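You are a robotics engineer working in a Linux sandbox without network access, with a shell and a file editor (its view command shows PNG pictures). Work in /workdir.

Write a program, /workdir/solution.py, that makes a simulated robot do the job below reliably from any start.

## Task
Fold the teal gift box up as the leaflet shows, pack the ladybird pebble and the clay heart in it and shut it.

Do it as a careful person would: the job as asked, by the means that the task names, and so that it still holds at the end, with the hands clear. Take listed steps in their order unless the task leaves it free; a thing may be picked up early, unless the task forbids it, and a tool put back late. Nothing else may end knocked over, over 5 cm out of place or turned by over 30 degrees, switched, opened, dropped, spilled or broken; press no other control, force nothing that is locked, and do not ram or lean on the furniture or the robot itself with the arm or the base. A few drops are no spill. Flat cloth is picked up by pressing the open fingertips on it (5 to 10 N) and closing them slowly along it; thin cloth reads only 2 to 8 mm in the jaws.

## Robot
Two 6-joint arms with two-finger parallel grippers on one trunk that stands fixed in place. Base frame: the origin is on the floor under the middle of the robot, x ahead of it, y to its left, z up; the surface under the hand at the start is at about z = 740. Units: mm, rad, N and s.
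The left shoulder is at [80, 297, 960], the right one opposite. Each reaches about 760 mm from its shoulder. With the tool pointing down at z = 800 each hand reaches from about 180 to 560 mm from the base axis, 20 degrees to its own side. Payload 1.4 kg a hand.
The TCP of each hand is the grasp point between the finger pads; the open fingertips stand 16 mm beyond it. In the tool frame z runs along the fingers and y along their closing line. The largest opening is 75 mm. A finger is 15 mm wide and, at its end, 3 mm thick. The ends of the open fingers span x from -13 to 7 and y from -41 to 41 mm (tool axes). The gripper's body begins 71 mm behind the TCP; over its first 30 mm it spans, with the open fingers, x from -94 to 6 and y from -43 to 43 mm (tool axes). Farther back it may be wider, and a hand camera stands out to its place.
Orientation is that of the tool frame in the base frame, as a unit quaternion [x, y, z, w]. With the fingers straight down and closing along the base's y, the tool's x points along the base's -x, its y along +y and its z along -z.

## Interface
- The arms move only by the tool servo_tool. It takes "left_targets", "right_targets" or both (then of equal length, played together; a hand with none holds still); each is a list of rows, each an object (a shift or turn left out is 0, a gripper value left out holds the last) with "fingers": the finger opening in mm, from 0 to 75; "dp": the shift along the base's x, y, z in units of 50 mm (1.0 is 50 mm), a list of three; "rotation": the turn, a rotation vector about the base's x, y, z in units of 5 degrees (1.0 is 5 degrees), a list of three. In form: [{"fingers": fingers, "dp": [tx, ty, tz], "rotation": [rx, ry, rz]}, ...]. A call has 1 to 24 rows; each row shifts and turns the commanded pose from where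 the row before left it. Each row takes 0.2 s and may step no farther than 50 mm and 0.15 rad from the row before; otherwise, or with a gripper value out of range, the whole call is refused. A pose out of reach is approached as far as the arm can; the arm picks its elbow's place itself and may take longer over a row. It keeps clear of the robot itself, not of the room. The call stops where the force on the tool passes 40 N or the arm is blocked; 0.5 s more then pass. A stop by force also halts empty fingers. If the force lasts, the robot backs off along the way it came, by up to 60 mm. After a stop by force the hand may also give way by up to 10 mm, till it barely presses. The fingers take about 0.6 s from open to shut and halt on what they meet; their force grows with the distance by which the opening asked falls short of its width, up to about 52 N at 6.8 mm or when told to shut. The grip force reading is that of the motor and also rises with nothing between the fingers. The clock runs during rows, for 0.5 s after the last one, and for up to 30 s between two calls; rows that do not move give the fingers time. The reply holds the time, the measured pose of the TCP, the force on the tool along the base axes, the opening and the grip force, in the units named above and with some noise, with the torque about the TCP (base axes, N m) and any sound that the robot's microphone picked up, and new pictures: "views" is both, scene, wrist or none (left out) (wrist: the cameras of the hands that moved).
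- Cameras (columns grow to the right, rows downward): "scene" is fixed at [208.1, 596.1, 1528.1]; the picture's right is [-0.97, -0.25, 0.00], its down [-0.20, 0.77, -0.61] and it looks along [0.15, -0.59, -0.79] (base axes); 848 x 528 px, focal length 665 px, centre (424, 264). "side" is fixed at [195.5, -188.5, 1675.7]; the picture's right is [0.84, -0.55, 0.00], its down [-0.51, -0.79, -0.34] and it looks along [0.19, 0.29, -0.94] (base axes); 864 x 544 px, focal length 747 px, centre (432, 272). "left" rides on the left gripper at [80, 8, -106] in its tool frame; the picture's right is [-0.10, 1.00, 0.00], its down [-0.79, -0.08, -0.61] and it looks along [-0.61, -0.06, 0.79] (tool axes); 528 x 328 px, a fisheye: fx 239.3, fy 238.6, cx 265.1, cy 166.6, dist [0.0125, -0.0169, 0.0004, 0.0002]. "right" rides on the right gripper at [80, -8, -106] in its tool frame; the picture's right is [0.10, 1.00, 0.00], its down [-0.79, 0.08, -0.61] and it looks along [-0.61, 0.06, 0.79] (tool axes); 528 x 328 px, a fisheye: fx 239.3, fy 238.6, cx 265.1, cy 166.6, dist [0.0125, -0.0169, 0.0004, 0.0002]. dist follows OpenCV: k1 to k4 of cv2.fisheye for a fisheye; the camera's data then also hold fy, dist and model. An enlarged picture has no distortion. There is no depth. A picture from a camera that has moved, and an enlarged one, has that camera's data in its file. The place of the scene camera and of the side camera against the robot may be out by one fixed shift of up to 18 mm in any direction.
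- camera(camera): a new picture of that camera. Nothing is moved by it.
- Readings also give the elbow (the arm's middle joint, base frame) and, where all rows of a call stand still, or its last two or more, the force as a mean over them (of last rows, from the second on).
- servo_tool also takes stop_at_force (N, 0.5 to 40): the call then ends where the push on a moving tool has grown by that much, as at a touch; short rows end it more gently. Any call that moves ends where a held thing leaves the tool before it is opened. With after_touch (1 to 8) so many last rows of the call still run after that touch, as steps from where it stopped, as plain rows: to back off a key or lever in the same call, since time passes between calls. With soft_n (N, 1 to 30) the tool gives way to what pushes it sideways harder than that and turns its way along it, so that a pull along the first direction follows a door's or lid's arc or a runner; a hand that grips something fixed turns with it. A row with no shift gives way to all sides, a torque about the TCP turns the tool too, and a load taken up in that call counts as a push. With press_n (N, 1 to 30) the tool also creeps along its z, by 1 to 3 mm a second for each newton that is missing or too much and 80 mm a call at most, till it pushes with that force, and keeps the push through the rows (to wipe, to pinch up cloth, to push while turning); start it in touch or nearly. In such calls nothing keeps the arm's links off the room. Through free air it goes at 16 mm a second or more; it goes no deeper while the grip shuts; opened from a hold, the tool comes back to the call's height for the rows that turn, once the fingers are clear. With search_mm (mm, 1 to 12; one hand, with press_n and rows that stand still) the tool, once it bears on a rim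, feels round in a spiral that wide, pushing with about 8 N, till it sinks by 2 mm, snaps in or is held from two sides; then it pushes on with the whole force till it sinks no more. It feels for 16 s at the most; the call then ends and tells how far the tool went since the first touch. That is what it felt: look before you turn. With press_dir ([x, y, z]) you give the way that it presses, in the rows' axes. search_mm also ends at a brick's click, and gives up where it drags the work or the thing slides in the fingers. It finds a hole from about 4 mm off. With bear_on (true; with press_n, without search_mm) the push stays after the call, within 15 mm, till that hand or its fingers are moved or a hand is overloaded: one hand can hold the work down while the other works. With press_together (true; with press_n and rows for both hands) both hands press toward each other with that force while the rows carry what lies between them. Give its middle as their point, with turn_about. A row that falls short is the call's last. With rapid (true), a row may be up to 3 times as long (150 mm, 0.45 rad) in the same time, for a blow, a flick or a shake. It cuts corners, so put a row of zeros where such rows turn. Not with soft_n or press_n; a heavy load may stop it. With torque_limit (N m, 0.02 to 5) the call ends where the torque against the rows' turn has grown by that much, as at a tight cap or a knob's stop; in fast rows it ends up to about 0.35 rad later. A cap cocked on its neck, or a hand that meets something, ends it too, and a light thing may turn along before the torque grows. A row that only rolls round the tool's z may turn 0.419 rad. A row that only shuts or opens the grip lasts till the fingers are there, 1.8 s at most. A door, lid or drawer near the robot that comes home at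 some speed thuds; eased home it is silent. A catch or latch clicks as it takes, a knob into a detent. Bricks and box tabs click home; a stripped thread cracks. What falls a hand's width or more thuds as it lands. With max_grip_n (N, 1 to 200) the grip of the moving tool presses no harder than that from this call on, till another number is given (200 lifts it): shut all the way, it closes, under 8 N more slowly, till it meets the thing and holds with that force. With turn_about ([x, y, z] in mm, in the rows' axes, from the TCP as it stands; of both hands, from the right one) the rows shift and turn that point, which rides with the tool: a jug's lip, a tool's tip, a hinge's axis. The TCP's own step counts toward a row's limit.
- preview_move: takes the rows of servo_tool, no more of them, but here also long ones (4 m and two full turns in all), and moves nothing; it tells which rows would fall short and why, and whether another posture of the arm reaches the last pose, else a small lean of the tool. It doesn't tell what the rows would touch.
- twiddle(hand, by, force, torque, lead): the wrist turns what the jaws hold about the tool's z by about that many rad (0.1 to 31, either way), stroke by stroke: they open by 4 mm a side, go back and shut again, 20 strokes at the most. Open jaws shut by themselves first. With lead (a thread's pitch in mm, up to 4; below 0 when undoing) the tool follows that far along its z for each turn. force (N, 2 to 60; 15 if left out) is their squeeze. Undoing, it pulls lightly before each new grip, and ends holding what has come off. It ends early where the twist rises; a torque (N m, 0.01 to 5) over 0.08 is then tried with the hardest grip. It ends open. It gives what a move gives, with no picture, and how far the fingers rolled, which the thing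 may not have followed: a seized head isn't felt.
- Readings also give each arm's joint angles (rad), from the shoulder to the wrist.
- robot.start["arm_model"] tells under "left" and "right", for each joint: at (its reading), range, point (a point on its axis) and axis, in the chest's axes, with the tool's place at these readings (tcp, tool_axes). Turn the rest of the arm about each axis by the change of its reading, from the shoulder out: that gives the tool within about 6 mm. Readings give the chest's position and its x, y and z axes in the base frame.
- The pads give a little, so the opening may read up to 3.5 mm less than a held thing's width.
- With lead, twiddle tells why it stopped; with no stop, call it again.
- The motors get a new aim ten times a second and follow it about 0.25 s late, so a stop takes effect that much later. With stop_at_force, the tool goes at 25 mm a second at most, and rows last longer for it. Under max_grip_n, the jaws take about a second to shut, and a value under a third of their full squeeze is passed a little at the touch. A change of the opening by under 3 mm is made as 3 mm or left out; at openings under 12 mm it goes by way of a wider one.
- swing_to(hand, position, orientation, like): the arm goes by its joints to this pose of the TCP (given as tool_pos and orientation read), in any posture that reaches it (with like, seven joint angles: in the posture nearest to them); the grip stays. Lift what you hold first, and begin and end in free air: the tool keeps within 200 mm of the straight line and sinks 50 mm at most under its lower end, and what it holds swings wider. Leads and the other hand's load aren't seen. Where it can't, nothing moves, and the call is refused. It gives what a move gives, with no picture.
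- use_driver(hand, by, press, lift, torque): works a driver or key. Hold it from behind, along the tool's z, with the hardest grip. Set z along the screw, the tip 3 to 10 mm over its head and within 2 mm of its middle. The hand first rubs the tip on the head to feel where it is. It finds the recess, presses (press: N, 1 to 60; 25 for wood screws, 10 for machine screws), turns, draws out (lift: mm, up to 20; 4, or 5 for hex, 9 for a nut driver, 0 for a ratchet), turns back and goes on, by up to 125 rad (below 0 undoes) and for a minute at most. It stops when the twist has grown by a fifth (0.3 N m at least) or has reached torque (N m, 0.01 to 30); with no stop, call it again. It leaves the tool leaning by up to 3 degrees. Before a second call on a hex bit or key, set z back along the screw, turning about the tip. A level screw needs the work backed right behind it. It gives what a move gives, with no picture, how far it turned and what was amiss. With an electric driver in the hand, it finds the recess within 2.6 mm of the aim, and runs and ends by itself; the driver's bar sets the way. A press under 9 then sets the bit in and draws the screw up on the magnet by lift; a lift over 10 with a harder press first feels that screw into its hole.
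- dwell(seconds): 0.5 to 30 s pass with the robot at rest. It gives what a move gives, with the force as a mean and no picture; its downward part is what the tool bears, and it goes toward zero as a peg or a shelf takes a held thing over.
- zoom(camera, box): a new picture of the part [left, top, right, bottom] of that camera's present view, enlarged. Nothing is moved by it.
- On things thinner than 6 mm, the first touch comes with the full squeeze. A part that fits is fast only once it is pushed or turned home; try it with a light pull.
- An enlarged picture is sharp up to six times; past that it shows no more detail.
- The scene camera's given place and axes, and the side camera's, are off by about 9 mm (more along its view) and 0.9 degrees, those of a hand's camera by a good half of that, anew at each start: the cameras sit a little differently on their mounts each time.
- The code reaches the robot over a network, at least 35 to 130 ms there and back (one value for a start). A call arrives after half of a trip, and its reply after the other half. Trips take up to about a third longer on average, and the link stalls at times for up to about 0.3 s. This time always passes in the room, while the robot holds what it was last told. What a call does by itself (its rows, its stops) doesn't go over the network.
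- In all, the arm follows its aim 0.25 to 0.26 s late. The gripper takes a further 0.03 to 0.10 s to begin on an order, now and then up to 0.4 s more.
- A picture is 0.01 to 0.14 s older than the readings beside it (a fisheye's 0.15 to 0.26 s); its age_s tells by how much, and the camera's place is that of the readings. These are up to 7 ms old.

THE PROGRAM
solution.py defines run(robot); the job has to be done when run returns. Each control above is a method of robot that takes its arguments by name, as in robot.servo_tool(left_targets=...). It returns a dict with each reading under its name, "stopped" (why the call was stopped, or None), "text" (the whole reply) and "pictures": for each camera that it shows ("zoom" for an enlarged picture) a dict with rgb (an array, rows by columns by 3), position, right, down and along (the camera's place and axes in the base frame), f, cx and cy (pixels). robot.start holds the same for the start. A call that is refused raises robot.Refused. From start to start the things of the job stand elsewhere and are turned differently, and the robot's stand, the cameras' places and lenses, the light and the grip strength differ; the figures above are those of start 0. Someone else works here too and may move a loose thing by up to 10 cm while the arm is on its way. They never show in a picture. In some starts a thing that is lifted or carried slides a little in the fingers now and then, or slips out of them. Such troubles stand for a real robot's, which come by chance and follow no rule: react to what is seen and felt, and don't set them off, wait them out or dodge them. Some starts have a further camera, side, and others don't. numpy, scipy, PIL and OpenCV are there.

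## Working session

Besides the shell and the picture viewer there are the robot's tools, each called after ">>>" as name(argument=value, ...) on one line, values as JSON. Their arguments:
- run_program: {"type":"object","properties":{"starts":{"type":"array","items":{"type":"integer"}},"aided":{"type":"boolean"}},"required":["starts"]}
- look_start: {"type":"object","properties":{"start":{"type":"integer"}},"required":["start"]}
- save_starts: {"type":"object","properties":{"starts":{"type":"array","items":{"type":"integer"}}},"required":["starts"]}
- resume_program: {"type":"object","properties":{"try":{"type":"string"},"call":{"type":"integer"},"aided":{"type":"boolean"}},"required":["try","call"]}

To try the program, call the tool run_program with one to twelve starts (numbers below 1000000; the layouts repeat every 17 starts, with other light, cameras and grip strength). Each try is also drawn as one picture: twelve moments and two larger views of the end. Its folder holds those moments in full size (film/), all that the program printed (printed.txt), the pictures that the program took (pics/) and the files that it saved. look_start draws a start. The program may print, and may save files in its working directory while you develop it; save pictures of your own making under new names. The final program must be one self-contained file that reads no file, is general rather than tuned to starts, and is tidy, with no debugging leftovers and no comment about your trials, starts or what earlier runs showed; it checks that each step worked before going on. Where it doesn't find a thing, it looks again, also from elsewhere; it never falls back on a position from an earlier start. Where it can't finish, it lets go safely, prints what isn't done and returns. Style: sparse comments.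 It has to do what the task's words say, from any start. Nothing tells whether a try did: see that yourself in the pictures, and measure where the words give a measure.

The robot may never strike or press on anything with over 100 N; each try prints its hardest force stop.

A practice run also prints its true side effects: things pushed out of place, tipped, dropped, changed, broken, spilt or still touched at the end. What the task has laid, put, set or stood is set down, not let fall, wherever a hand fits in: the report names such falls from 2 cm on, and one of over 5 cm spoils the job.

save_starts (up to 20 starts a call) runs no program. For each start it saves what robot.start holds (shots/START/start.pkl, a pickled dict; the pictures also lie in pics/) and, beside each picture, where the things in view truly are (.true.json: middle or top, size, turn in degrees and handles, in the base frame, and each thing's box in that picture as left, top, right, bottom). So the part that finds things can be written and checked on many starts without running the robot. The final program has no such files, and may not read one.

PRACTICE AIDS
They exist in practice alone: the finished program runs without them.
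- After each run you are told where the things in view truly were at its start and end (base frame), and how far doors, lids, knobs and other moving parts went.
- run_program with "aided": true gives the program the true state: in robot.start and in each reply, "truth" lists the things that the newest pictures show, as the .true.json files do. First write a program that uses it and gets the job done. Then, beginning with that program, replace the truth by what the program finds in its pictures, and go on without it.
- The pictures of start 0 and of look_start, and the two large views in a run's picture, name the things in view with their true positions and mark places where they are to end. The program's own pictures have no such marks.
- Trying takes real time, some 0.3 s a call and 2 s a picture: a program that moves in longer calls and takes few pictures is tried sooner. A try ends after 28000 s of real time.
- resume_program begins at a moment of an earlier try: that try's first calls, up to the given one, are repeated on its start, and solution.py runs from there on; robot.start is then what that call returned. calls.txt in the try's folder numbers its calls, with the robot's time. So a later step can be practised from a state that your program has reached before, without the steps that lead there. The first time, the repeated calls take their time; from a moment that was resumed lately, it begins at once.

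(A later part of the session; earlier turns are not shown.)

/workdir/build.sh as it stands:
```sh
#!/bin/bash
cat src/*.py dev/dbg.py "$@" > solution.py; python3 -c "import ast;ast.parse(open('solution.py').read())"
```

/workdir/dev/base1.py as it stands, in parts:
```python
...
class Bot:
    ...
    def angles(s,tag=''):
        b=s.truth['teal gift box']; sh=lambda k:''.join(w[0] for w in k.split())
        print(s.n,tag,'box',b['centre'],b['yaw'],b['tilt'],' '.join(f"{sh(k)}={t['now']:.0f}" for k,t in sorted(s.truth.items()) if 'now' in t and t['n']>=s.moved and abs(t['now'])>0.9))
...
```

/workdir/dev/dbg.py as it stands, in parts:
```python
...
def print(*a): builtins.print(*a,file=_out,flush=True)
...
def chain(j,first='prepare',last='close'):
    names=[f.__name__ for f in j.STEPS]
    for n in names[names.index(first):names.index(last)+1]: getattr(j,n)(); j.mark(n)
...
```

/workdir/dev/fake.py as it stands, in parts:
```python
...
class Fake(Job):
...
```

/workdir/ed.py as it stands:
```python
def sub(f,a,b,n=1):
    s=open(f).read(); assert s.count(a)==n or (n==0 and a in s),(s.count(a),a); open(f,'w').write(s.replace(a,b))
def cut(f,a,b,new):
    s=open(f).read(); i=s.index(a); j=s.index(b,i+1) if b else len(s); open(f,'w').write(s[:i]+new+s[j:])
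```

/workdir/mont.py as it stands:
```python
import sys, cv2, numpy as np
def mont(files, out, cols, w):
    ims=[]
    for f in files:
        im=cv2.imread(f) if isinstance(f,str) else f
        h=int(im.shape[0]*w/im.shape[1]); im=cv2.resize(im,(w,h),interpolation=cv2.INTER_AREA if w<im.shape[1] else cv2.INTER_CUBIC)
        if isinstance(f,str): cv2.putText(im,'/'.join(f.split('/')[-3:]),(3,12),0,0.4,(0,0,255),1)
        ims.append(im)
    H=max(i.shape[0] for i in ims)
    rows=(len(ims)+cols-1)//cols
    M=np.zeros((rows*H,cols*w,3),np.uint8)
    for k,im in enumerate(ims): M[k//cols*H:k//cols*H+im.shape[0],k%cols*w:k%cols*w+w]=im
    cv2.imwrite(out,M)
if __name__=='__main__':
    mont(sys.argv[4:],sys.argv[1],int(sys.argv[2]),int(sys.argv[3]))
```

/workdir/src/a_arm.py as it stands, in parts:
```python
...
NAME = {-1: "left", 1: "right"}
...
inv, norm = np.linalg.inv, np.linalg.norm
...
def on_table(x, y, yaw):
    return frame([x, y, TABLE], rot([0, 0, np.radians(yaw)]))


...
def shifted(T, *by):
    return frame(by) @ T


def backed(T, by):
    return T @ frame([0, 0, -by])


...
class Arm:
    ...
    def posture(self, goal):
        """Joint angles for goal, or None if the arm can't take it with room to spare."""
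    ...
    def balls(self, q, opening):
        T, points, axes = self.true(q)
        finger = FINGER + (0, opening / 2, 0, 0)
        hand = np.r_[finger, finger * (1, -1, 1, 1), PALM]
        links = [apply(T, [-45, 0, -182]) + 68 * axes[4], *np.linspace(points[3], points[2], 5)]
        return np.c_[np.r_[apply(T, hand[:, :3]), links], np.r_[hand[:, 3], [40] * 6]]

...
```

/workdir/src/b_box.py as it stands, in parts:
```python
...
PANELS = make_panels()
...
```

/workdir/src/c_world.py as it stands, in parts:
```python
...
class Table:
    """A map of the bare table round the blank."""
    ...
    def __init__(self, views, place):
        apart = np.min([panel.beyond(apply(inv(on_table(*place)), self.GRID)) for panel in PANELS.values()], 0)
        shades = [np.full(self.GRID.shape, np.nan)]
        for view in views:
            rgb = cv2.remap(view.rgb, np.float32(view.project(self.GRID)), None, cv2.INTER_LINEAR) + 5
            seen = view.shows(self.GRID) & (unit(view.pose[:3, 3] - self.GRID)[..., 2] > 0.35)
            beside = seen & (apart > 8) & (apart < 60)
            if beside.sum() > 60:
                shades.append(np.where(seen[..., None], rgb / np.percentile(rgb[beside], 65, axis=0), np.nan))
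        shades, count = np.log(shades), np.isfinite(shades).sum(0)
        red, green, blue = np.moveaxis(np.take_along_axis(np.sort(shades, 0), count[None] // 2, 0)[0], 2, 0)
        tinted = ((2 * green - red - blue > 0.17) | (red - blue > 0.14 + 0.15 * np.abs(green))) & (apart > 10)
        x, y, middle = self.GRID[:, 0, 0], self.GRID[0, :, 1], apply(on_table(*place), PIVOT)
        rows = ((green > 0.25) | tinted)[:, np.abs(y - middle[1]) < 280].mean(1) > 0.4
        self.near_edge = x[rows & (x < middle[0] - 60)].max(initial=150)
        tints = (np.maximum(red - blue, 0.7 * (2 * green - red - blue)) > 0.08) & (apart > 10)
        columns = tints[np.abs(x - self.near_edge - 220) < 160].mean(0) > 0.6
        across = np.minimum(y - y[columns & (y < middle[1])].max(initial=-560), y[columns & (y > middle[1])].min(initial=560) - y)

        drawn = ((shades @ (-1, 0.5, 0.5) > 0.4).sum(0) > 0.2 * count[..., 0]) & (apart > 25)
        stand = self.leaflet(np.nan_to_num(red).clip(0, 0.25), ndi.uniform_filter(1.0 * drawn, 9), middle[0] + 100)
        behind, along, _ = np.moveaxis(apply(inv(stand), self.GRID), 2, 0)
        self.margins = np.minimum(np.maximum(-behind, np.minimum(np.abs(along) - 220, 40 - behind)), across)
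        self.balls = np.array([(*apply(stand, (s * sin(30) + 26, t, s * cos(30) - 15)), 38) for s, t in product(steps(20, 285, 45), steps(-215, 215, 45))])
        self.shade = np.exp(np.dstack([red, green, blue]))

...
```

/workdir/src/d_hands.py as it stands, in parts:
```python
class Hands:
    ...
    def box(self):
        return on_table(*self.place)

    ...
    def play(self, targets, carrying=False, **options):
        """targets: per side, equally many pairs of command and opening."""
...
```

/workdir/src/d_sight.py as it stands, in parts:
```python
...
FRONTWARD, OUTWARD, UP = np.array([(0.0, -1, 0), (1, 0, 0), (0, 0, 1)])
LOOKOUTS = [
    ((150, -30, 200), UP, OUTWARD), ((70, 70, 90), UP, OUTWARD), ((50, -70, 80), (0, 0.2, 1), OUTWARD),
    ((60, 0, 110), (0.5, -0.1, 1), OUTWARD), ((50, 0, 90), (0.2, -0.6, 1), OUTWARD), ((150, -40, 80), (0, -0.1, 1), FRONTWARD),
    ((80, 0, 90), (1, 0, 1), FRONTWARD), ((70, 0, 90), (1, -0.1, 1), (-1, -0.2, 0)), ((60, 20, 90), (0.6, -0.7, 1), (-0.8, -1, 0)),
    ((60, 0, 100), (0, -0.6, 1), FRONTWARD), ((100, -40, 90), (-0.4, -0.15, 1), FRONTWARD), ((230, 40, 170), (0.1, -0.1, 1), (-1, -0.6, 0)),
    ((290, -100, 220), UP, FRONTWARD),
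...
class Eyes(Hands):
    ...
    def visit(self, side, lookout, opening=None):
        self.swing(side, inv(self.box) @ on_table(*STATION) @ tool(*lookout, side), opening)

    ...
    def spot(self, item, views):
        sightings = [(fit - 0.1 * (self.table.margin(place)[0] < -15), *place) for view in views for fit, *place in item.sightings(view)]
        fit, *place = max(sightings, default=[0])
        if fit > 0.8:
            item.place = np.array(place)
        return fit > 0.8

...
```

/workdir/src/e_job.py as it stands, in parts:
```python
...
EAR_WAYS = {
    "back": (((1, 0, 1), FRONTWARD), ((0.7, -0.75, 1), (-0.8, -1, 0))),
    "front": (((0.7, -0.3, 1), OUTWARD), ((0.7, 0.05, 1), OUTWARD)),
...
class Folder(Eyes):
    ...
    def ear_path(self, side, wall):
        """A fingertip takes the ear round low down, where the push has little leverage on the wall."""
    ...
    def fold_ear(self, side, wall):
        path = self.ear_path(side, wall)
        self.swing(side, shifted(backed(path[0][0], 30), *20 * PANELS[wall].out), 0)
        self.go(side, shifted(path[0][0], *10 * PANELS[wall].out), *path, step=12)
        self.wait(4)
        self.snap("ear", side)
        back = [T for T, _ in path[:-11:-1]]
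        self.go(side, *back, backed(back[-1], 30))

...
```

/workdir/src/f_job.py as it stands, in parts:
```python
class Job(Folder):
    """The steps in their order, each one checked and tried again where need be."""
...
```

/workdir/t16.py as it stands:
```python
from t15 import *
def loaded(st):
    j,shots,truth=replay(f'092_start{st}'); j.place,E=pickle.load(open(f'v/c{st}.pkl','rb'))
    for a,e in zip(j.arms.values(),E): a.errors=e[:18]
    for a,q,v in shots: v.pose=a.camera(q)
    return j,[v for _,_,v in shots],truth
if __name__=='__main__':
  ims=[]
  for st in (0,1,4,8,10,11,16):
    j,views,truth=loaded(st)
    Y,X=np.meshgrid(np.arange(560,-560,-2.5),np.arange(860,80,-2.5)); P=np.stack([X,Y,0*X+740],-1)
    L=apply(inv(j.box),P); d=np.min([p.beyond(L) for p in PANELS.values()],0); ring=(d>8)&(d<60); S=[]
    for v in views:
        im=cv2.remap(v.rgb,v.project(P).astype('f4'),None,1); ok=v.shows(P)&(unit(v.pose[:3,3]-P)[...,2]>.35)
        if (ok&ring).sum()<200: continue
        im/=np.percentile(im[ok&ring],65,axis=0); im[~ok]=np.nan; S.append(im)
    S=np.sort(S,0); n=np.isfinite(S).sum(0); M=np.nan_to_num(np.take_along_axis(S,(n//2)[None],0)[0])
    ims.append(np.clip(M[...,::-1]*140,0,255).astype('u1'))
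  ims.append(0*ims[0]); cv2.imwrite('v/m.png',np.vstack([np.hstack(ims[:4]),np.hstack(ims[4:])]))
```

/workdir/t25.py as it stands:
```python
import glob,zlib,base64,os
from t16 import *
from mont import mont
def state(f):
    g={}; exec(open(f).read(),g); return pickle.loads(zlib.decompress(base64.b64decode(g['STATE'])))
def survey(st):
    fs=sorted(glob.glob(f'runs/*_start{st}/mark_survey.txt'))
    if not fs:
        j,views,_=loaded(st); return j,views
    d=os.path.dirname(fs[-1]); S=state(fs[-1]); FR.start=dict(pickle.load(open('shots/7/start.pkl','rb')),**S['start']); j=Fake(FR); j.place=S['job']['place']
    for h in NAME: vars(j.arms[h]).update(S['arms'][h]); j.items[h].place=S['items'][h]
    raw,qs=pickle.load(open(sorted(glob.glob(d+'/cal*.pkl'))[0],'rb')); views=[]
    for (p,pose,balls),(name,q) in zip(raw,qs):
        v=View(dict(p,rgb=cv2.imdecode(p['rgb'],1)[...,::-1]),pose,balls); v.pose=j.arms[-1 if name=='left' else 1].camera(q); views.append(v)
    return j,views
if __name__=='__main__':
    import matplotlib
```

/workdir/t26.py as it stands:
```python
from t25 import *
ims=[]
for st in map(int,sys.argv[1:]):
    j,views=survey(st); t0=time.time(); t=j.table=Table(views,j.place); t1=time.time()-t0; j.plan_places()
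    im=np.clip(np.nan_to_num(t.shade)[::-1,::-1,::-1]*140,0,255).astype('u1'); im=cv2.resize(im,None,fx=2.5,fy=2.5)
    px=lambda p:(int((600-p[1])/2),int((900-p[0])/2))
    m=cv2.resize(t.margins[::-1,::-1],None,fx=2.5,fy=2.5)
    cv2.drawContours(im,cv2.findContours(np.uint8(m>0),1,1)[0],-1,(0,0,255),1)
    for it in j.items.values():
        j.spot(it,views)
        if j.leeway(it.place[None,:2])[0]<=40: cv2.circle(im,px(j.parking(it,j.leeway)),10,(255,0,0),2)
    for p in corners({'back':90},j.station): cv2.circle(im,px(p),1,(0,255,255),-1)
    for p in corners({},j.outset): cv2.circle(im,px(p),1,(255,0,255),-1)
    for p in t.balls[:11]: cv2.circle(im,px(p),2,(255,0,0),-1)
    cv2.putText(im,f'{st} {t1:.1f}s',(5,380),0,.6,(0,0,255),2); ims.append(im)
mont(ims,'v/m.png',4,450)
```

View /workdir/v/m.png

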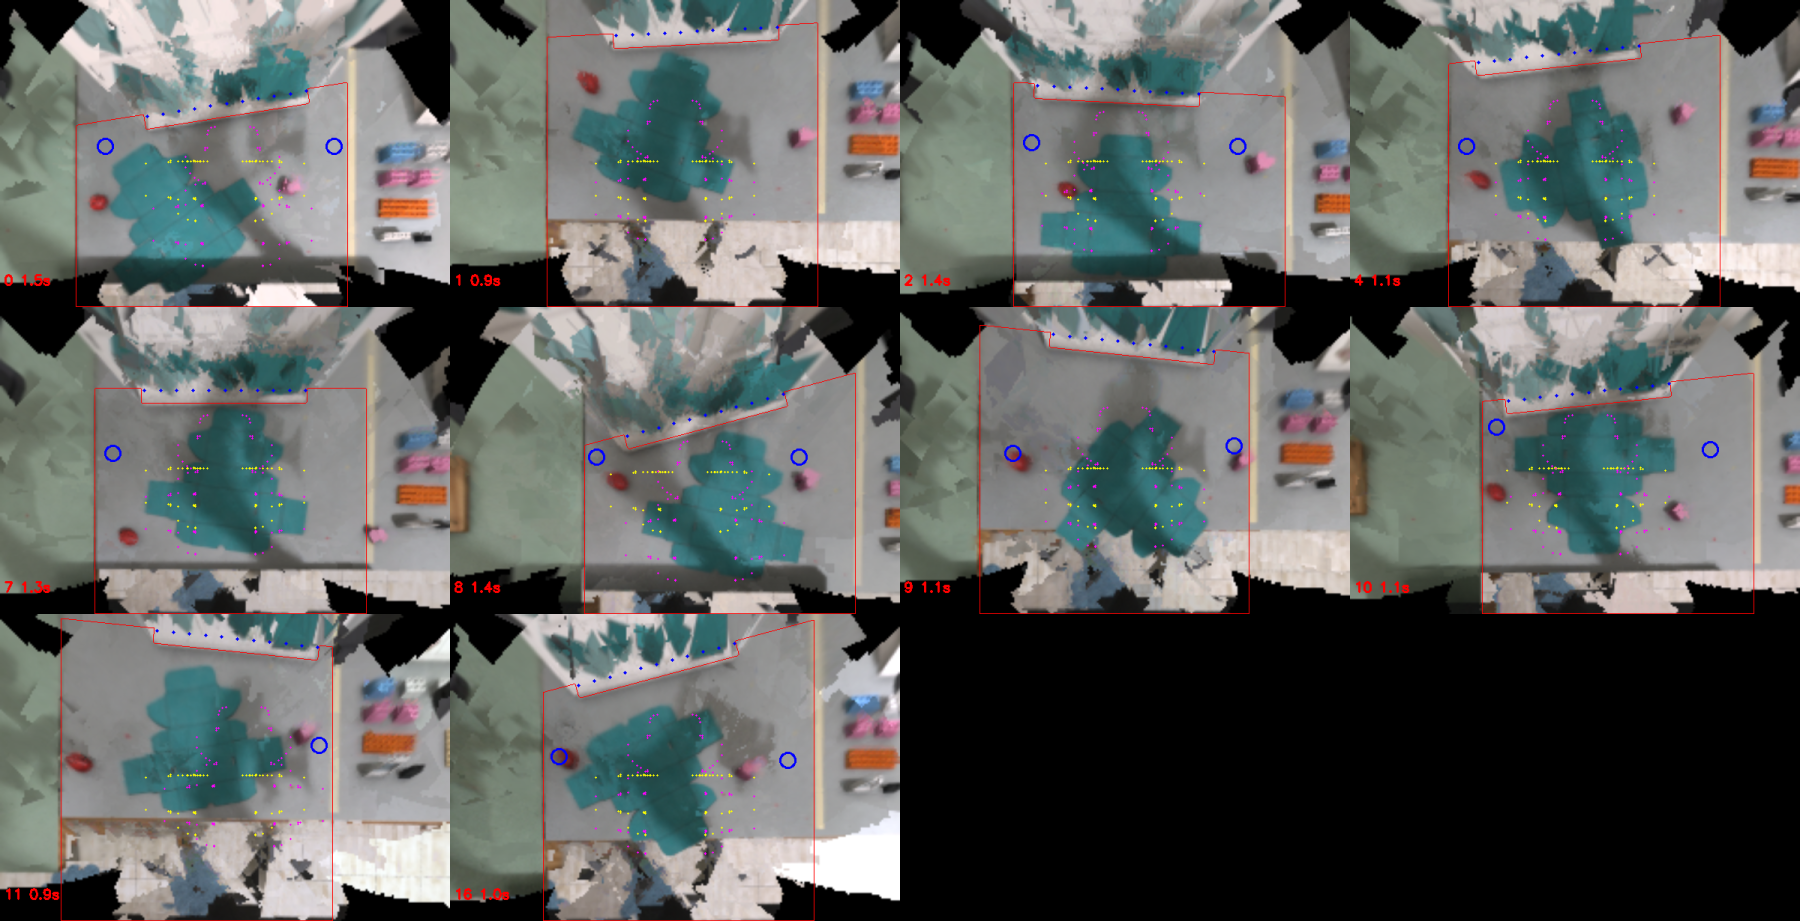

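```bash
cd /workdir && cat t18.py; cat > t27.py <<'E'
from t25 import *
import traceback
G=Fake.play.__globals__; G['print']=lambda *a:None
for st in map(int,sys.argv[1:]):
    j,views=survey(st); j.table=Table(views,j.place)
    for it in j.items.values(): j.spot(it,views)
    worst={}; B=j.table.balls
    for a in j.arms.values():
        a.q=a.aim_q
        def tg(goal,load,a=a,f=a.target):
            r=f(goal,load); b=a.balls(a.aim_q,a.opening); d=(norm(b[:,None,:3]-B[:,:3],axis=-1)-B[:,3]).min(1)-b[:,3]
            fr=sys._getframe(1)
            while fr.f_code.co_name in('move','go','swing','<listcomp>','visit'): fr=fr.f_back
            k=fr.f_code.co_name+a.name[0]; worst[k]=min(worst.get(k,(999,0)),(round(d.min()),int(d.argmin()))); return r
        a.target=tg
    j.spot=lambda *a:True; j.view=lambda *a:None
    def carry(item,side,s,e,h,f=j.carry):
        Y=inv(s)@on_table(*item.place); f(item,side,s,e,h); E=e@Y; item.place=np.r_[E[:2,3],np.degrees(np.arctan2(E[1,0],E[0,0]))]; log.append(f'{item.name[:4]}{"?RL"[side]}{np.degrees(np.arccos(-s[2,2])):.0f}>{item.place[:2].round()}')
    j.carry=carry; log=[]
    try:
        for side in NAME:
            for l in LOOKOUTS:
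                t=j.table; j.table=None; j.visit(side,l,75); j.table=t
        worst={'S'+k:v for k,v in worst.items()}
        for f in Job.STEPS: f(j)
    except Exception as e: print('  FAIL',[x.name for x in traceback.extract_tb(e.__traceback__)][1:],e)
    print(st,j.station,j.outset,*log,{k:v for k,v in worst.items() if v[0]<25})
E
export OMP_NUM_THREADS=1; python3 t27.py 0 1 2 4 7 > v/a.txt 2>&1 & python3 t27.py 8 9 10 11 16 > v/b.txt 2>&1; wait; cat v/a.txt v/b.txt | cut -c1-420
```

```text
from t16 import *
import traceback
G=np.stack(np.meshgrid(np.arange(-420,420,6),np.arange(300,-260,-6)),-1); ims=[]
for st in sys.argv[1:]:
    j,views,truth=loaded(st); j.table=Table(views,j.place); t0=time.time()
    for a in j.arms.values(): a.settle()
    for it in j.items.values(): j.spot(it,views)
    p0=[it.place for it in j.items.values()]; j.view=lambda *a:0; j.spot=lambda *a:True; B=[]
    for a in j.arms.values():
        def tg(goal,load,a=a,f=a.target): r=f(goal,load); B.append(a.balls(a.aim_q,a.opening)); return r
        a.target=tg
    try:
        for step in j.STEPS:
            step(j)
            if step.__name__=='prepare': print(st,j.outset,j.station,*p0,*[(it.place[:2],j.leeway(it.place[None,:2]).round()) for it in j.items.values()]); B.clear()
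            if step.__name__=='lock_sides':
                b=np.concatenate(B); b[:,:3]=apply(inv(on_table(*j.station)),b[:,:3]); b=b[b[:,2]-b[:,3]<50]; H=np.full(G.shape[:2],60.)
                for x,y,z,r in b: d=r*r-(G[...,0]-x)**2-(G[...,1]-y)**2; H=np.where(d>0,np.minimum(H,z-np.sqrt(abs(d))),H)
    except Trouble as e: print(st,step.__name__,e,[f.name for f in traceback.extract_tb(e.__traceback__)][2:])
    print(j.rows,round(time.time()-t0))
im=cv2.resize(np.uint8(np.dstack([(H>15)*255,(H>28)*255,(H>40)*100+100])),None,fx=4,fy=4,interpolation=0)
for x in range(-400,401,100): cv2.line(im,(int((x+420)/1.5),0),(int((x+420)/1.5),999),0); cv2.line(im,(0,int((300-x)/1.5)),(999,int((300-x)/1.5)),0)
cv2.imwrite('v/m.png',im)
0 [420.   0. -90.] [300. -20. -90.] ladyL0>[510. 320.] clayR0>[ 506. -286.] ladyL32>[429.  32.] clayR32>[427. -15.] {'carryl': (23, 30), 'fold_earl': (-28, 30)}
1 [420.   0. -90.] [370.   0. -90.] ladyL32>[429.  28.] clayR32>[427. -19.] {}
2 [420.   0. -90.] [340.  10. -90.] ladyL0>[520. 250.] clayR0>[ 506. -296.] ladyL32>[429.  24.] clayR32>[427. -23.] {}
4 [420.   0. -90.] [370.   0. -90.] ladyL0>[510. 290.] ladyL32>[429.  25.] clayR32>[431. -32.] {}
7 [420.   0. -90.] [350.   0. -90.] ladyL0>[510. 300.] ladyL32>[429.  26.] clayR0>[ 474. -304.] clayR32>[431. -32.] {}
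8 [410. -40. -90.] [280. -80. -90.] ladyL0>[500. 210.] clayR0>[ 504. -334.] ladyL32>[419.  -8.] clayR32>[421. -65.] {'fold_earl': (-33, 23), 'fold_wingl': (12, 6)}
9 [420.   0. -90.] [370.   0. -90.] ladyL0>[510. 300.] clayR0>[ 534. -294.] ladyL32>[429.  27.] clayR32>[431. -30.] {}
10 [420. -30. -90.] [350. -40. -90.] ladyL0>[580. 210.] clayR0>[ 516. -356.] ladyL32>[429.  -1.] clayR32>[427. -47.] {'carryl': (14, 1), 'fold_earl': (24, 30)}
11 [420.   0. -90.] [390. -50. -90.] clayR0>[ 544. -249.] ladyL32>[429.  34.] clayR32>[427. -12.] {}
16 [420.   0. -90.] [370.   0. -90.] ladyL0>[520. 310.] clayR0>[ 514. -304.] ladyL32>[429.  27.] clayR32>[431. -31.] {}
```

```bash
cd /workdir && grep -c leant runs/09[5-9]*/out.txt runs/10*/out.txt | grep -v ':0'; grep -h "turn_ear" runs/099_start8/out.txt runs/098_start0/out.txt | cut -c1-150; sed -i 's/product(steps(20, 285, 45), steps(-215, 215, 45))/product(steps(20, 270, 42), steps(-195, 195, 40))/' src/c_world.py; export OMP_NUM_THREADS=1; python3 t27.py 0 > v/a.txt 2>&1 & python3 t27.py 8 > v/b.txt 2>&1; wait; cat v/a.txt v/b.txt | cut -c1-420
cat > t19.py <<'E'
from t25 import *
for st,pl in ((8,(410,-40,-90)),(8,(420,-20,-90)),(0,(420,0,-90))):
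  j,views=survey(st); j.table=Table(views,j.place); B=j.table.balls; j.place=np.array(pl,float); j.angles.update(back=76,front=76); a=j.arms[-1]
  print(st,B[0],B[10])
  for T,_ in j.ear_path(-1,'back')[::3]:
    q=a.posture(j.box@T); b=a.balls(q,0); d=(norm(b[:,None,:3]-B[:,:3],axis=-1)-B[:,3]).min(1)-b[:,3]; print(T[:3,3],d.min().round(),d.argmin(),b[d.argmin()])
E
python3 t19.py
```

```text
runs/099_start8/out.txt:2
273 turn_ear [419.5 -19.6 -86.8] back=59 beR=98 | err [ 0.8  0.7 -0.2] lid=2 iL=2 sh 0.86 
283 turn_ear [419.3 -19.6 -86.9] front=63 iL=20 feR=100 | err [ 0.6  1.  -0.1] lid=2 iL=2 sh 0.82 
290 turn_ears [419.3 -19.5 -86.8] iL=20 iR=20 | err [0.6 0.9 0.1] wR=2 iR=2 sh 0.91 
302 turn_ear [419.1 -19.7 -86.8] beL=96 feR=97 iR=20 | err [0.3 0.1 0.1] lid=2 feR=4 wR=2 iR=2 sh 0.88 
313 turn_ear [419.1 -19.7 -86.9] front=61 feL=100 | err [0.2 0.2 0.2]  sh 0.86 
320 turn_ears [419.  -19.6 -87. ]  | err [0.7 0.4 0.2]  sh 0.92 
MARK turn_ears 320 t=554 cpu=32
0 [420.   0. -90.] [300. -20. -90.] ladyL0>[510. 320.] clayR0>[ 506. -286.] ladyL32>[429.  32.] clayR32>[427. -15.] {'fold_earl': (-18, 24)}
8 [410. -40. -90.] [280. -80. -90.] ladyL0>[500. 210.] clayR0>[ 504. -334.] ladyL32>[419.  -8.] clayR32>[421. -65.] {'carryl': (10, 30), 'fold_earl': (-21, 22), 'fold_wingl': (21, 6)}
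8 [ 661.  -269.   742.3   38. ] [560.1 107.7 742.3  38. ]
[-111.1   67.2   11.4] -6.0 23 [554.2 143.2 823.5  21. ]
[-114.8   48.7   15.6] 13.0 23 [535.7 146.9 827.7  21. ]
[-109.5   32.5   17.7] 44.0 22 [505.9 136.  850.5  21. ]
[-96.   21.2  20.7] 70.0 23 [471.6 151.1 836.   21. ]
[-77.5  19.   23.2] 87.0 5 [433.7  90.5 801.9  16. ]
[-59.4  27.3  23.1] 90.0 5 [433.5  72.4 802.   16. ]
[-49.1  39.7  19.8] 80.0 7 [441.5  83.2 810.6  21. ]
8 [ 661.  -269.   742.3   38. ] [560.1 107.7 742.3  38. ]
[-111.1   67.2   11.4] -7.0 22 [564.2 144.1 842.6  21. ]
[-114.8   48.7   15.6] 11.0 22 [545.7 147.8 846.8  21. ]
[-109.5   32.5   17.7] 40.0 22 [515.9 156.  850.5  21. ]
[-96.   21.2  20.7] 65.0 22 [488.3 153.1 855.   21. ]
[-77.5  19.   23.2] 77.0 5 [443.7 110.5 801.9  16. ]
[-59.4  27.3  23.1] 78.0 5 [443.5  92.4 802.   16. ]
[-49.1  39.7  19.8] 67.0 5 [455.9  82.1 798.6  16. ]
0 [ 653.4 -197.   742.3   38. ] [592.4 188.2 742.3  38. ]
[-111.1   67.2   11.4] -3.0 30 [599.2 231.4 888.5  40. ]
[-114.8   48.7   15.6] 14.0 30 [580.7 235.3 892.4  40. ]
[-109.5   32.5   17.7] 53.0 24 [509.1 213.7 812.4  21. ]
[-96.   21.2  20.7] 82.0 24 [474.9 209.  816.9  21. ]
[-77.5  19.   23.2] 105.0 24 [448.4 194.5 820.4  21. ]
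[-59.4  27.3  23.1] 114.0 24 [438.3 176.3 820.7  21. ]
[-49.1  39.7  19.8] 103.0 24 [450.7 166.  817.3  21. ]
```

```bash
cd /workdir && python3 - <<'E'
from ed import *
sub('src/e_job.py','"back": (((1, 0, 1), FRONTWARD)','"back": (((1, -0.25, 1), FRONTWARD)')
sub('src/e_job.py','shifted(backed(path[0][0], 30), *20 * PANELS[wall].out)','shifted(backed(path[0][0], 30), *16 * PANELS[wall].out)')
E
export OMP_NUM_THREADS=1; python3 t27.py 0 > v/a.txt 2>&1 & python3 t27.py 8 > v/b.txt 2>&1; wait; cat v/a.txt v/b.txt | cut -c1-420; python3 t19.py | awk 'NR%8==2'
```

```text
0 [420.   0. -90.] [300. -20. -90.] ladyL0>[510. 320.] clayR0>[ 506. -286.] ladyL32>[429.  32.] clayR32>[427. -15.] {'fold_earl': (5, 24)}
8 [410. -40. -90.] [280. -80. -90.] ladyL0>[500. 210.] clayR0>[ 504. -334.] ladyL32>[419.  -8.] clayR32>[421. -65.] {'carryl': (10, 30), 'fold_earl': (1, 22), 'fold_wingl': (21, 6)}
[-111.2   66.8   11.5] 16.0 23 [534.9 151.7 832.   21. ]
[-111.2   66.8   11.5] 16.0 22 [544.9 152.6 851.1  21. ]
[-111.2   66.8   11.5] 20.0 24 [544.9 210.8 812.9  21. ]
```

```bash
cd /workdir && cat > dev/x2.py <<'E'
def main(j): j.cheat=True; j.patience=4; chain(j)
E
./build.sh dev/x2.py
```

```text
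(no output)
```

>>> run_program(starts=[0,3,5,10,16], aided=true)

```text
start 0: the program ran to its end; ended at 952 s after 545 calls; force stops 0; side effects: none; picture: runs/105_start0/film.png
truly, at the start (base frame, mm): teal gift box middle [275.0, 98.0, 741.0], turned -55.0 degrees; ladybird pebble middle [363.0, 325.0, 751.0], turned -64.0 degrees; teal gift box inside top [279.0, 100.0, 743.0], turned -55.0 degrees; clay heart middle [402.0, -165.0, 748.0], turned -148.0 degrees; teal gift box right front ear middle [269.0, -30.0, 741.0], turned to -0.0 degrees (shut 90.0, open 0.0); teal gift box right outer wall middle [340.0, 4.0, 741.0], turned to -0.0 degrees (shut 90.0, open 0.0); teal gift box right wall top middle [360.0, -24.0, 741.0], turned to -0.0 degrees (shut 90.0, open 0.0); teal gift box right inner wall middle [379.0, -51.0, 741.0], turned to -0.0 degrees (shut 90.0, open 0.0); teal gift box front wall middle [210.0, 53.0, 741.0], turned to 0.0 degrees (shut 90.0, open 0.0); teal gift box left back ear middle [282.0, 225.0, 741.0], turned to 0.0 degrees (shut 90.0, open 0.0); teal gift box left lid wing middle [351.0, 265.0, 741.0], turned to 0.0 degrees (shut 90.0, open 0.0); teal gift box right back ear middle [397.0, 59.0, 741.0], turned to 0.0 degrees (shut 90.0, open 0.0); teal gift box left outer wall middle [210.0, 191.0, 741.0], turned to -0.0 degrees (shut 90.0, open 0.0); teal gift box back wall middle [341.0, 143.0, 741.0], turned to -0.0 degrees (shut 90.0, open 0.0); teal gift box lid middle [405.0, 188.0, 741.0], turned to -0.0 degrees (shut 90.0, open 0.0); teal gift box left wall top middle [191.0, 219.0, 741.0], turned to -0.0 degrees (shut 90.0, open 0.0)
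truly, at the end (base frame, mm): teal gift box middle [433.0, -2.0, 741.0], turned -89.0 degrees; ladybird pebble middle [427.0, 23.0, 754.0], turned -1.0 degrees; clay heart middle [431.0, -21.0, 751.0], turned 139.0 degrees; teal gift box left wall top middle [432.0, 79.0, 802.0], turned to 92.8 degrees (shut 90.0, open 0.0); teal gift box right wall top middle [435.0, -82.0, 802.0], turned to 90.5 degrees (shut 90.0, open 0.0); teal gift box left outer wall middle [432.0, 82.0, 772.0], turned to 89.6 degrees (shut 90.0, open 0.0); teal gift box left front ear middle [404.0, 78.0, 771.0], turned to 90.0 degrees (shut 90.0, open 0.0); teal gift box right outer wall middle [435.0, -85.0, 772.0], turned to 89.5 degrees (shut 90.0, open 0.0); teal gift box left inner wall middle [432.0, 75.0, 773.0], turned to 86.5 degrees (shut 90.0, open 0.0); teal gift box right inner wall middle [435.0, -78.0, 773.0], turned to 88.8 degrees (shut 90.0, open 0.0); teal gift box left lid wing middle [433.0, 66.0, 778.0], turned to 100.4 degrees (shut 90.0, open 0.0); teal gift box left back ear middle [459.0, 79.0, 770.0], turned to 90.0 degrees (shut 90.0, open 0.0); pink two-by-three brick middle [424.0, -435.0, 752.0], turned -88.0 degrees; white one-by-four window frame middle [272.0, -443.0, 761.0], turned 93.0 degrees; teal gift box lid middle [434.0, -2.0, 800.0], turned to 91.5 degrees (shut 90.0, open 0.0); light blue two-by-four brick middle [487.0, -444.0, 752.0], turned -87.0 degrees
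truly, parts that move: teal gift box right front ear turns from 90 (shut) to 0 (open) degrees: -0 at the start, -0 to 171.9 on the way, 89.4 at the end; teal gift box right outer wall turns from 90 (shut) to 0 (open) degrees: -0 at the start, -0.1 to 90.5 on the way, 89.5 at the end; teal gift box right wall top turns from 90 (shut) to 0 (open) degrees: -0 at the start, -0.1 to 93.4 on the way, 90.5 at the end; teal gift box right inner wall turns from 90 (shut) to 0 (open) degrees: -0 at the start, -0 to 138.1 on the way, 88.8 at the end; teal gift box front wall turns from 90 (shut) to 0 (open) degrees: 0 at the start, 0 to 124.1 on the way, 89.2 at the end; teal gift box left back ear turns from 90 (shut) to 0 (open) degrees: 0 at the start, -1 to 170.4 on the way, 90 at the end; teal gift box left lid wing turns from 90 (shut) to 0 (open) degrees: 0 at the start, 0 to 172 on the way, 100.4 at the end; teal gift box right back ear turns from 90 (shut) to 0 (open) degrees: 0 at the start, -1 to 172 on the way, 89.4 at the end

start 3: the program ran to its end; ended at 1092 s after 594 calls; force stops 0; side effects: none; picture: runs/105_start3/film.png
truly, at the start (base frame, mm): teal gift box middle [336.0, 133.0, 741.0], turned -106.0 degrees; ladybird pebble middle [291.0, 343.0, 751.0], turned -168.0 degrees; teal gift box inside top [340.0, 131.0, 743.0], turned -106.0 degrees; clay heart middle [401.0, -106.0, 748.0], turned -32.0 degrees; white one-by-four window frame middle [322.0, -393.0, 761.0], turned 93.0 degrees; teal gift box left inner wall middle [386.0, 306.0, 741.0], turned to -0.0 degrees (shut 90.0, open 0.0); teal gift box left wall top middle [377.0, 275.0, 741.0], turned to -0.0 degrees (shut 90.0, open 0.0); black one-by-two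 brick middle [318.0, -474.0, 752.0], turned -88.0 degrees; teal gift box left outer wall middle [367.0, 242.0, 741.0], turned to -0.0 degrees (shut 90.0, open 0.0); teal gift box left front ear middle [289.0, 252.0, 741.0], turned to -0.0 degrees (shut 90.0, open 0.0); orange three-by-eight building plate middle [399.0, -425.0, 745.0], turned 89.0 degrees; teal gift box left back ear middle [439.0, 208.0, 741.0], turned to 0.0 degrees (shut 90.0, open 0.0); pink two-by-three brick middle [474.0, -385.0, 752.0], turned -88.0 degrees; pink two-by-three brick middle [473.0, -463.0, 752.0], turned 89.0 degrees; teal gift box front wall middle [260.0, 155.0, 741.0], turned to 0.0 degrees (shut 90.0, open 0.0); teal gift box left lid wing middle [513.0, 179.0, 741.0], turned to 0.0 degrees (shut 90.0, open 0.0)
truly, at the end (base frame, mm): teal gift box middle [432.0, 7.0, 741.0], turned -90.0 degrees; ladybird pebble middle [430.0, 32.0, 754.0], turned -173.0 degrees; teal gift box inside top [436.0, 7.0, 743.0], turned -90.0 degrees; clay heart middle [430.0, -23.0, 751.0], turned -43.0 degrees; teal gift box left wall top middle [431.0, 87.0, 802.0], turned to 91.7 degrees (shut 90.0, open 0.0); teal gift box right wall top middle [432.0, -73.0, 803.0], turned to 89.2 degrees (shut 90.0, open 0.0); teal gift box left front ear middle [403.0, 87.0, 771.0], turned to 89.7 degrees (shut 90.0, open 0.0); teal gift box left outer wall middle [431.0, 90.0, 772.0], turned to 89.6 degrees (shut 90.0, open 0.0); teal gift box right front ear middle [404.0, -74.0, 771.0], turned to 89.4 degrees (shut 90.0, open 0.0); teal gift box left inner wall middle [431.0, 83.0, 773.0], turned to 87.6 degrees (shut 90.0, open 0.0); teal gift box right outer wall middle [432.0, -77.0, 772.0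], turned to 89.5 degrees (shut 90.0, open 0.0); white one-by-four window frame middle [322.0, -393.0, 761.0], turned 93.0 degrees; teal gift box left lid wing middle [433.0, 75.0, 778.0], turned to 100.4 degrees (shut 90.0, open 0.0); teal gift box right inner wall middle [432.0, -70.0, 773.0], turned to 90.1 degrees (shut 90.0, open 0.0); teal gift box left back ear middle [458.0, 87.0, 770.0], turned to 89.6 degrees (shut 90.0, open 0.0); teal gift box right lid wing middle [434.0, -61.0, 778.0], turned to 99.9 degrees (shut 90.0, open 0.0)
truly, parts that move: teal gift box left inner wall turns from 90 (shut) to 0 (open) degrees: -0 at the start, -0 to 137.1 on the way, 87.6 at the end; teal gift box left wall top turns from 90 (shut) to 0 (open) degrees: -0 at the start, -0.4 to 93.2 on the way, 91.7 at the end; teal gift box left outer wall turns from 90 (shut) to 0 (open) degrees: -0 at the start, -2 to 90.5 on the way, 89.6 at the end; teal gift box left front ear turns from 90 (shut) to 0 (open) degrees: -0 at the start, -0 to 172 on the way, 89.7 at the end; teal gift box left back ear turns from 90 (shut) to 0 (open) degrees: 0 at the start, -0.6 to 166.9 on the way, 89.6 at the end; teal gift box front wall turns from 90 (shut) to 0 (open) degrees: 0 at the start, 0 to 125.8 on the way, 89.2 at the end; teal gift box left lid wing turns from 90 (shut) to 0 (open) degrees: 0 at the start, -7.3 to 171.7 on the way, 100.4 at the end; teal gift box back wall turns from 90 (shut) to 0 (open) degrees: -0 at the start, -0 to 93 on the way, 91.2 at the end

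start 5: the program ran to its end; ended at 972 s after 538 calls; force stops 0; side effects: none; picture: runs/105_start5/film.png
truly, at the start (base frame, mm): teal gift box middle [431.0, 48.0, 741.0], turned -114.0 degrees; ladybird pebble middle [420.0, 364.0, 751.0], turned -28.0 degrees; teal gift box inside top [434.0, 46.0, 743.0], turned -114.0 degrees; clay heart middle [578.0, -200.0, 748.0], turned -131.0 degrees; black one-by-two brick middle [418.0, -474.0, 752.0], turned -88.0 degrees; white one-by-four window frame middle [422.0, -393.0, 761.0], turned 93.0 degrees; orange three-by-eight building plate middle [499.0, -425.0, 745.0], turned 89.0 degrees; teal gift box left front ear middle [400.0, 172.0, 741.0], turned to -0.0 degrees (shut 90.0, open 0.0); pink two-by-three brick middle [573.0, -463.0, 752.0], turned 89.0 degrees; teal gift box left wall top middle [490.0, 183.0, 741.0], turned to -0.0 degrees (shut 90.0, open 0.0); teal gift box left inner wall middle [503.0, 213.0, 741.0], turned to -0.0 degrees (shut 90.0, open 0.0); teal gift box left outer wall middle [476.0, 152.0, 741.0], turned to -0.0 degrees (shut 90.0, open 0.0); teal gift box front wall middle [358.0, 79.0, 741.0], turned to 0.0 degrees (shut 90.0, open 0.0); pink two-by-three brick middle [574.0, -385.0, 752.0], turned -88.0 degrees; white two-by-three brick middle [639.0, -480.0, 752.0], turned 93.0 degrees; teal gift box left back ear middle [543.0, 109.0, 741.0], turned to 0.0 degrees (shut 90.0, open 0.0)
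truly, at the end (base frame, mm): teal gift box middle [428.0, 3.0, 741.0], turned -90.0 degrees; teal gift box inside top [432.0, 3.0, 743.0], turned -90.0 degrees; clay heart middle [426.0, -17.0, 751.0], turned 138.0 degrees; teal gift box left wall top middle [427.0, 83.0, 802.0], turned to 91.1 degrees (shut 90.0, open 0.0); teal gift box right wall top middle [429.0, -77.0, 803.0], turned to 90.2 degrees (shut 90.0, open 0.0); white one-by-four window frame middle [422.0, -393.0, 761.0], turned 93.0 degrees; teal gift box left front ear middle [399.0, 83.0, 771.0], turned to 89.8 degrees (shut 90.0, open 0.0); teal gift box left outer wall middle [427.0, 87.0, 772.0], turned to 89.6 degrees (shut 90.0, open 0.0); teal gift box right front ear middle [401.0, -77.0, 771.0], turned to 89.4 degrees (shut 90.0, open 0.0); teal gift box right outer wall middle [429.0, -81.0, 772.0], turned to 89.5 degrees (shut 90.0, open 0.0); teal gift box left inner wall middle [427.0, 79.0, 773.0], turned to 88.2 degrees (shut 90.0, open 0.0); teal gift box right inner wall middle [429.0, -73.0, 773.0], turned to 89.1 degrees (shut 90.0, open 0.0); teal gift box left lid wing middle [429.0, 72.0, 778.0], turned to 98.7 degrees (shut 90.0, open 0.0); teal gift box right lid wing middle [430.0, -66.0, 778.0], turned to 99.0 degrees (shut 90.0, open 0.0); teal gift box left back ear middle [454.0, 83.0, 770.0], turned to 89.8 degrees (shut 90.0, open 0.0); teal gift box right back ear middle [456.0, -77.0, 770.0], turned to 89.4 degrees (shut 90.0, open 0.0)
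truly, parts that move: teal gift box left front ear turns from 90 (shut) to 0 (open) degrees: -0 at the start, -0 to 172 on the way, 89.8 at the end; teal gift box left wall top turns from 90 (shut) to 0 (open) degrees: -0 at the start, -0.3 to 92.6 on the way, 91.1 at the end; teal gift box left inner wall turns from 90 (shut) to 0 (open) degrees: -0 at the start, -0 to 138.2 on the way, 88.2 at the end; teal gift box left outer wall turns from 90 (shut) to 0 (open) degrees: -0 at the start, -1.9 to 90.5 on the way, 89.6 at the end; teal gift box front wall turns from 90 (shut) to 0 (open) degrees: 0 at the start, 0 to 125 on the way, 89.2 at the end; teal gift box left back ear turns from 90 (shut) to 0 (open) degrees: 0 at the start, -0.8 to 171.6 on the way, 89.8 at the end; teal gift box right inner wall turns from 90 (shut) to 0 (open) degrees: -0 at the start, -0 to 138.4 on the way, 89.1 at the end; teal gift box right wall top turns from 90 (shut) to 0 (open) degrees: -0 at the start, -0.1 to 93.8 on the way, 90.2 at the end

start 10: the program ran to its end; ended at 1239 s after 691 calls; force stops 1, the hardest at 44 N; side effects: none; picture: runs/105_start10/film.png
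truly, at the start (base frame, mm): teal gift box middle [509.0, -59.0, 741.0], turned 89.0 degrees; ladybird pebble middle [409.0, 195.0, 751.0], turned -150.0 degrees; teal gift box inside top [505.0, -59.0, 743.0], turned 89.0 degrees; clay heart middle [355.0, -268.0, 748.0], turned -180.0 degrees; teal gift box left lid wing middle [351.0, -151.0, 741.0], turned to 0.0 degrees (shut 90.0, open 0.0); teal gift box right lid wing middle [353.0, 37.0, 741.0], turned to 0.0 degrees (shut 90.0, open 0.0); teal gift box left back ear middle [430.0, -159.0, 741.0], turned to 0.0 degrees (shut 90.0, open 0.0); teal gift box right back ear middle [432.0, 43.0, 741.0], turned to 0.0 degrees (shut 90.0, open 0.0); teal gift box lid middle [352.0, -57.0, 741.0], turned to -0.0 degrees (shut 90.0, open 0.0); teal gift box tuck flap middle [278.0, -56.0, 741.0], turned to -0.0 degrees (shut 90.0, open 0.0); teal gift box left wall top middle [508.0, -207.0, 741.0], turned to -0.0 degrees (shut 90.0, open 0.0); teal gift box left inner wall middle [507.0, -240.0, 741.0], turned to -0.0 degrees (shut 90.0, open 0.0); teal gift box left outer wall middle [508.0, -173.0, 741.0], turned to -0.0 degrees (shut 90.0, open 0.0); teal gift box back wall middle [430.0, -58.0, 741.0], turned to -0.0 degrees (shut 90.0, open 0.0); teal gift box right inner wall middle [511.0, 122.0, 741.0], turned to -0.0 degrees (shut 90.0, open 0.0); teal gift box right wall top middle [511.0, 89.0, 741.0], turned to -0.0 degrees (shut 90.0, open 0.0)
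truly, at the end (base frame, mm): teal gift box middle [437.0, -26.0, 741.0], turned -87.0 degrees; teal gift box inside top [441.0, -26.0, 743.0], turned -87.0 degrees; clay heart middle [437.0, -47.0, 751.0], turned 141.0 degrees; teal gift box right wall top middle [441.0, -106.0, 803.0], turned to 89.2 degrees (shut 90.0, open 0.0); teal gift box right front ear middle [413.0, -107.0, 771.0], turned to 89.5 degrees (shut 90.0, open 0.0); teal gift box right outer wall middle [441.0, -110.0, 772.0], turned to 89.5 degrees (shut 90.0, open 0.0); teal gift box right inner wall middle [441.0, -102.0, 773.0], turned to 90.1 degrees (shut 90.0, open 0.0); teal gift box right lid wing middle [442.0, -94.0, 778.0], turned to 99.2 degrees (shut 90.0, open 0.0); teal gift box right back ear middle [468.0, -105.0, 770.0], turned to 89.4 degrees (shut 90.0, open 0.0); teal gift box left wall top middle [433.0, 54.0, 802.0], turned to 92.8 degrees (shut 90.0, open 0.0); teal gift box left outer wall middle [433.0, 57.0, 772.0], turned to 89.6 degrees (shut 90.0, open 0.0); teal gift box left front ear middle [406.0, 52.0, 771.0], turned to 90.0 degrees (shut 90.0, open 0.0); teal gift box left inner wall middle [434.0, 50.0, 773.0], turned to 86.5 degrees (shut 90.0, open 0.0); teal gift box left lid wing middle [436.0, 43.0, 778.0], turned to 98.6 degrees (shut 90.0, open 0.0); teal gift box left back ear middle [461.0, 55.0, 770.0], turned to 90.0 degrees (shut 90.0, open 0.0); teal gift box lid middle [438.0, -26.0, 800.0], turned to 91.5 degrees (shut 90.0, open 0.0)
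truly, parts that move: teal gift box left lid wing turns from 90 (shut) to 0 (open) degrees: 0 at the start, -7.8 to 169.4 on the way, 98.6 at the end; teal gift box right lid wing turns from 90 (shut) to 0 (open) degrees: 0 at the start, -1.7 to 170.7 on the way, 99.2 at the end; teal gift box left back ear turns from 90 (shut) to 0 (open) degrees: 0 at the start, -0.7 to 172 on the way, 90 at the end; teal gift box right back ear turns from 90 (shut) to 0 (open) degrees: 0 at the start, -0.7 to 162.9 on the way, 89.4 at the end; teal gift box lid turns from 90 (shut) to 0 (open) degrees: -0 at the start, -7 to 91.5 on the way, 91.5 at the end; teal gift box tuck flap turns from 90 (shut) to 0 (open) degrees: -0 at the start, -0.3 to 115.8 on the way, 88.1 at the end; teal gift box left wall top turns from 90 (shut) to 0 (open) degrees: -0 at the start, -0.3 to 94.1 on the way, 92.8 at the end; teal gift box left inner wall turns from 90 (shut) to 0 (open) degrees: -0 at the start, -0 to 139 on the way, 86.5 at the end

start 16: the program ran to its end; ended at 1139 s after 620 calls; force stops 0; side effects: none; picture: runs/105_start16/film.png
truly, at the start (base frame, mm): teal gift box middle [510.0, 73.0, 741.0], turned 116.0 degrees; ladybird pebble middle [507.0, 266.0, 751.0], turned 7.0 degrees; teal gift box inside top [506.0, 71.0, 743.0], turned 116.0 degrees; clay heart middle [466.0, -190.0, 748.0], turned -73.0 degrees; white one-by-four window frame middle [422.0, -493.0, 761.0], turned 93.0 degrees; mercury ball middle [473.0, 663.0, 773.0], turned -170.0 degrees; black one-by-two brick middle [418.0, -574.0, 752.0], turned -88.0 degrees; orange three-by-eight building plate middle [499.0, -525.0, 745.0], turned 89.0 degrees; painting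 block middle [548.0, 695.0, 750.0], turned -90.0 degrees; pink two-by-three brick middle [574.0, -485.0, 752.0], turned -88.0 degrees; neptune ball middle [623.0, 663.0, 781.0], turned -170.0 degrees; pink two-by-three brick middle [574.0, -562.0, 752.0], turned 89.0 degrees; teal gift box right inner wall middle [431.0, 235.0, 741.0], turned to -0.0 degrees (shut 90.0, open 0.0); light blue two-by-four brick middle [638.0, -493.0, 752.0], turned -87.0 degrees; teal gift box right wall top middle [445.0, 206.0, 741.0], turned to -0.0 degrees (shut 90.0, open 0.0); white two-by-three brick middle [639.0, -579.0, 752.0], turned 93.0 degrees
truly, at the end (base frame, mm): teal gift box middle [426.0, -6.0, 741.0], turned -91.0 degrees; ladybird pebble middle [429.0, 18.0, 754.0], turned 2.0 degrees; teal gift box inside top [430.0, -7.0, 743.0], turned -91.0 degrees; clay heart middle [428.0, -36.0, 751.0], turned -44.0 degrees; teal gift box right wall top middle [425.0, -87.0, 803.0], turned to 89.4 degrees (shut 90.0, open 0.0); teal gift box left wall top middle [427.0, 74.0, 802.0], turned to 91.3 degrees (shut 90.0, open 0.0); teal gift box right front ear middle [396.0, -86.0, 771.0], turned to 89.4 degrees (shut 90.0, open 0.0); teal gift box right outer wall middle [424.0, -90.0, 772.0], turned to 89.5 degrees (shut 90.0, open 0.0); teal gift box left front ear middle [399.0, 74.0, 771.0], turned to 89.8 degrees (shut 90.0, open 0.0); teal gift box left outer wall middle [427.0, 77.0, 772.0], turned to 89.6 degrees (shut 90.0, open 0.0); teal gift box right inner wall middle [425.0, -83.0, 773.0], turned to 90.0 degrees (shut 90.0, open 0.0); teal gift box left inner wall middle [427.0, 70.0, 773.0], turned to 88.0 degrees (shut 90.0, open 0.0); teal gift box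 right lid wing middle [426.0, -75.0, 778.0], turned to 98.9 degrees (shut 90.0, open 0.0); teal gift box left lid wing middle [429.0, 62.0, 778.0], turned to 99.0 degrees (shut 90.0, open 0.0); teal gift box right back ear middle [452.0, -87.0, 770.0], turned to 89.4 degrees (shut 90.0, open 0.0); teal gift box left back ear middle [454.0, 73.0, 770.0], turned to 89.8 degrees (shut 90.0, open 0.0)
truly, parts that move: teal gift box right inner wall turns from 90 (shut) to 0 (open) degrees: -0 at the start, -0 to 136.2 on the way, 90 at the end; teal gift box right wall top turns from 90 (shut) to 0 (open) degrees: -0 at the start, -0.1 to 93.3 on the way, 89.4 at the end; teal gift box right back ear turns from 90 (shut) to 0 (open) degrees: 0 at the start, -1 to 164.3 on the way, 89.4 at the end; teal gift box right outer wall turns from 90 (shut) to 0 (open) degrees: -0 at the start, -0.1 to 90.4 on the way, 89.5 at the end; teal gift box right lid wing turns from 90 (shut) to 0 (open) degrees: 0 at the start, 0 to 170.3 on the way, 98.9 at the end; teal gift box right front ear turns from 90 (shut) to 0 (open) degrees: -0 at the start, -0 to 171.9 on the way, 89.4 at the end; teal gift box back wall turns from 90 (shut) to 0 (open) degrees: -0 at the start, -0 to 93 on the way, 91.2 at the end; teal gift box left lid wing turns from 90 (shut) to 0 (open) degrees: 0 at the start, 0 to 170 on the way, 99 at the end
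```

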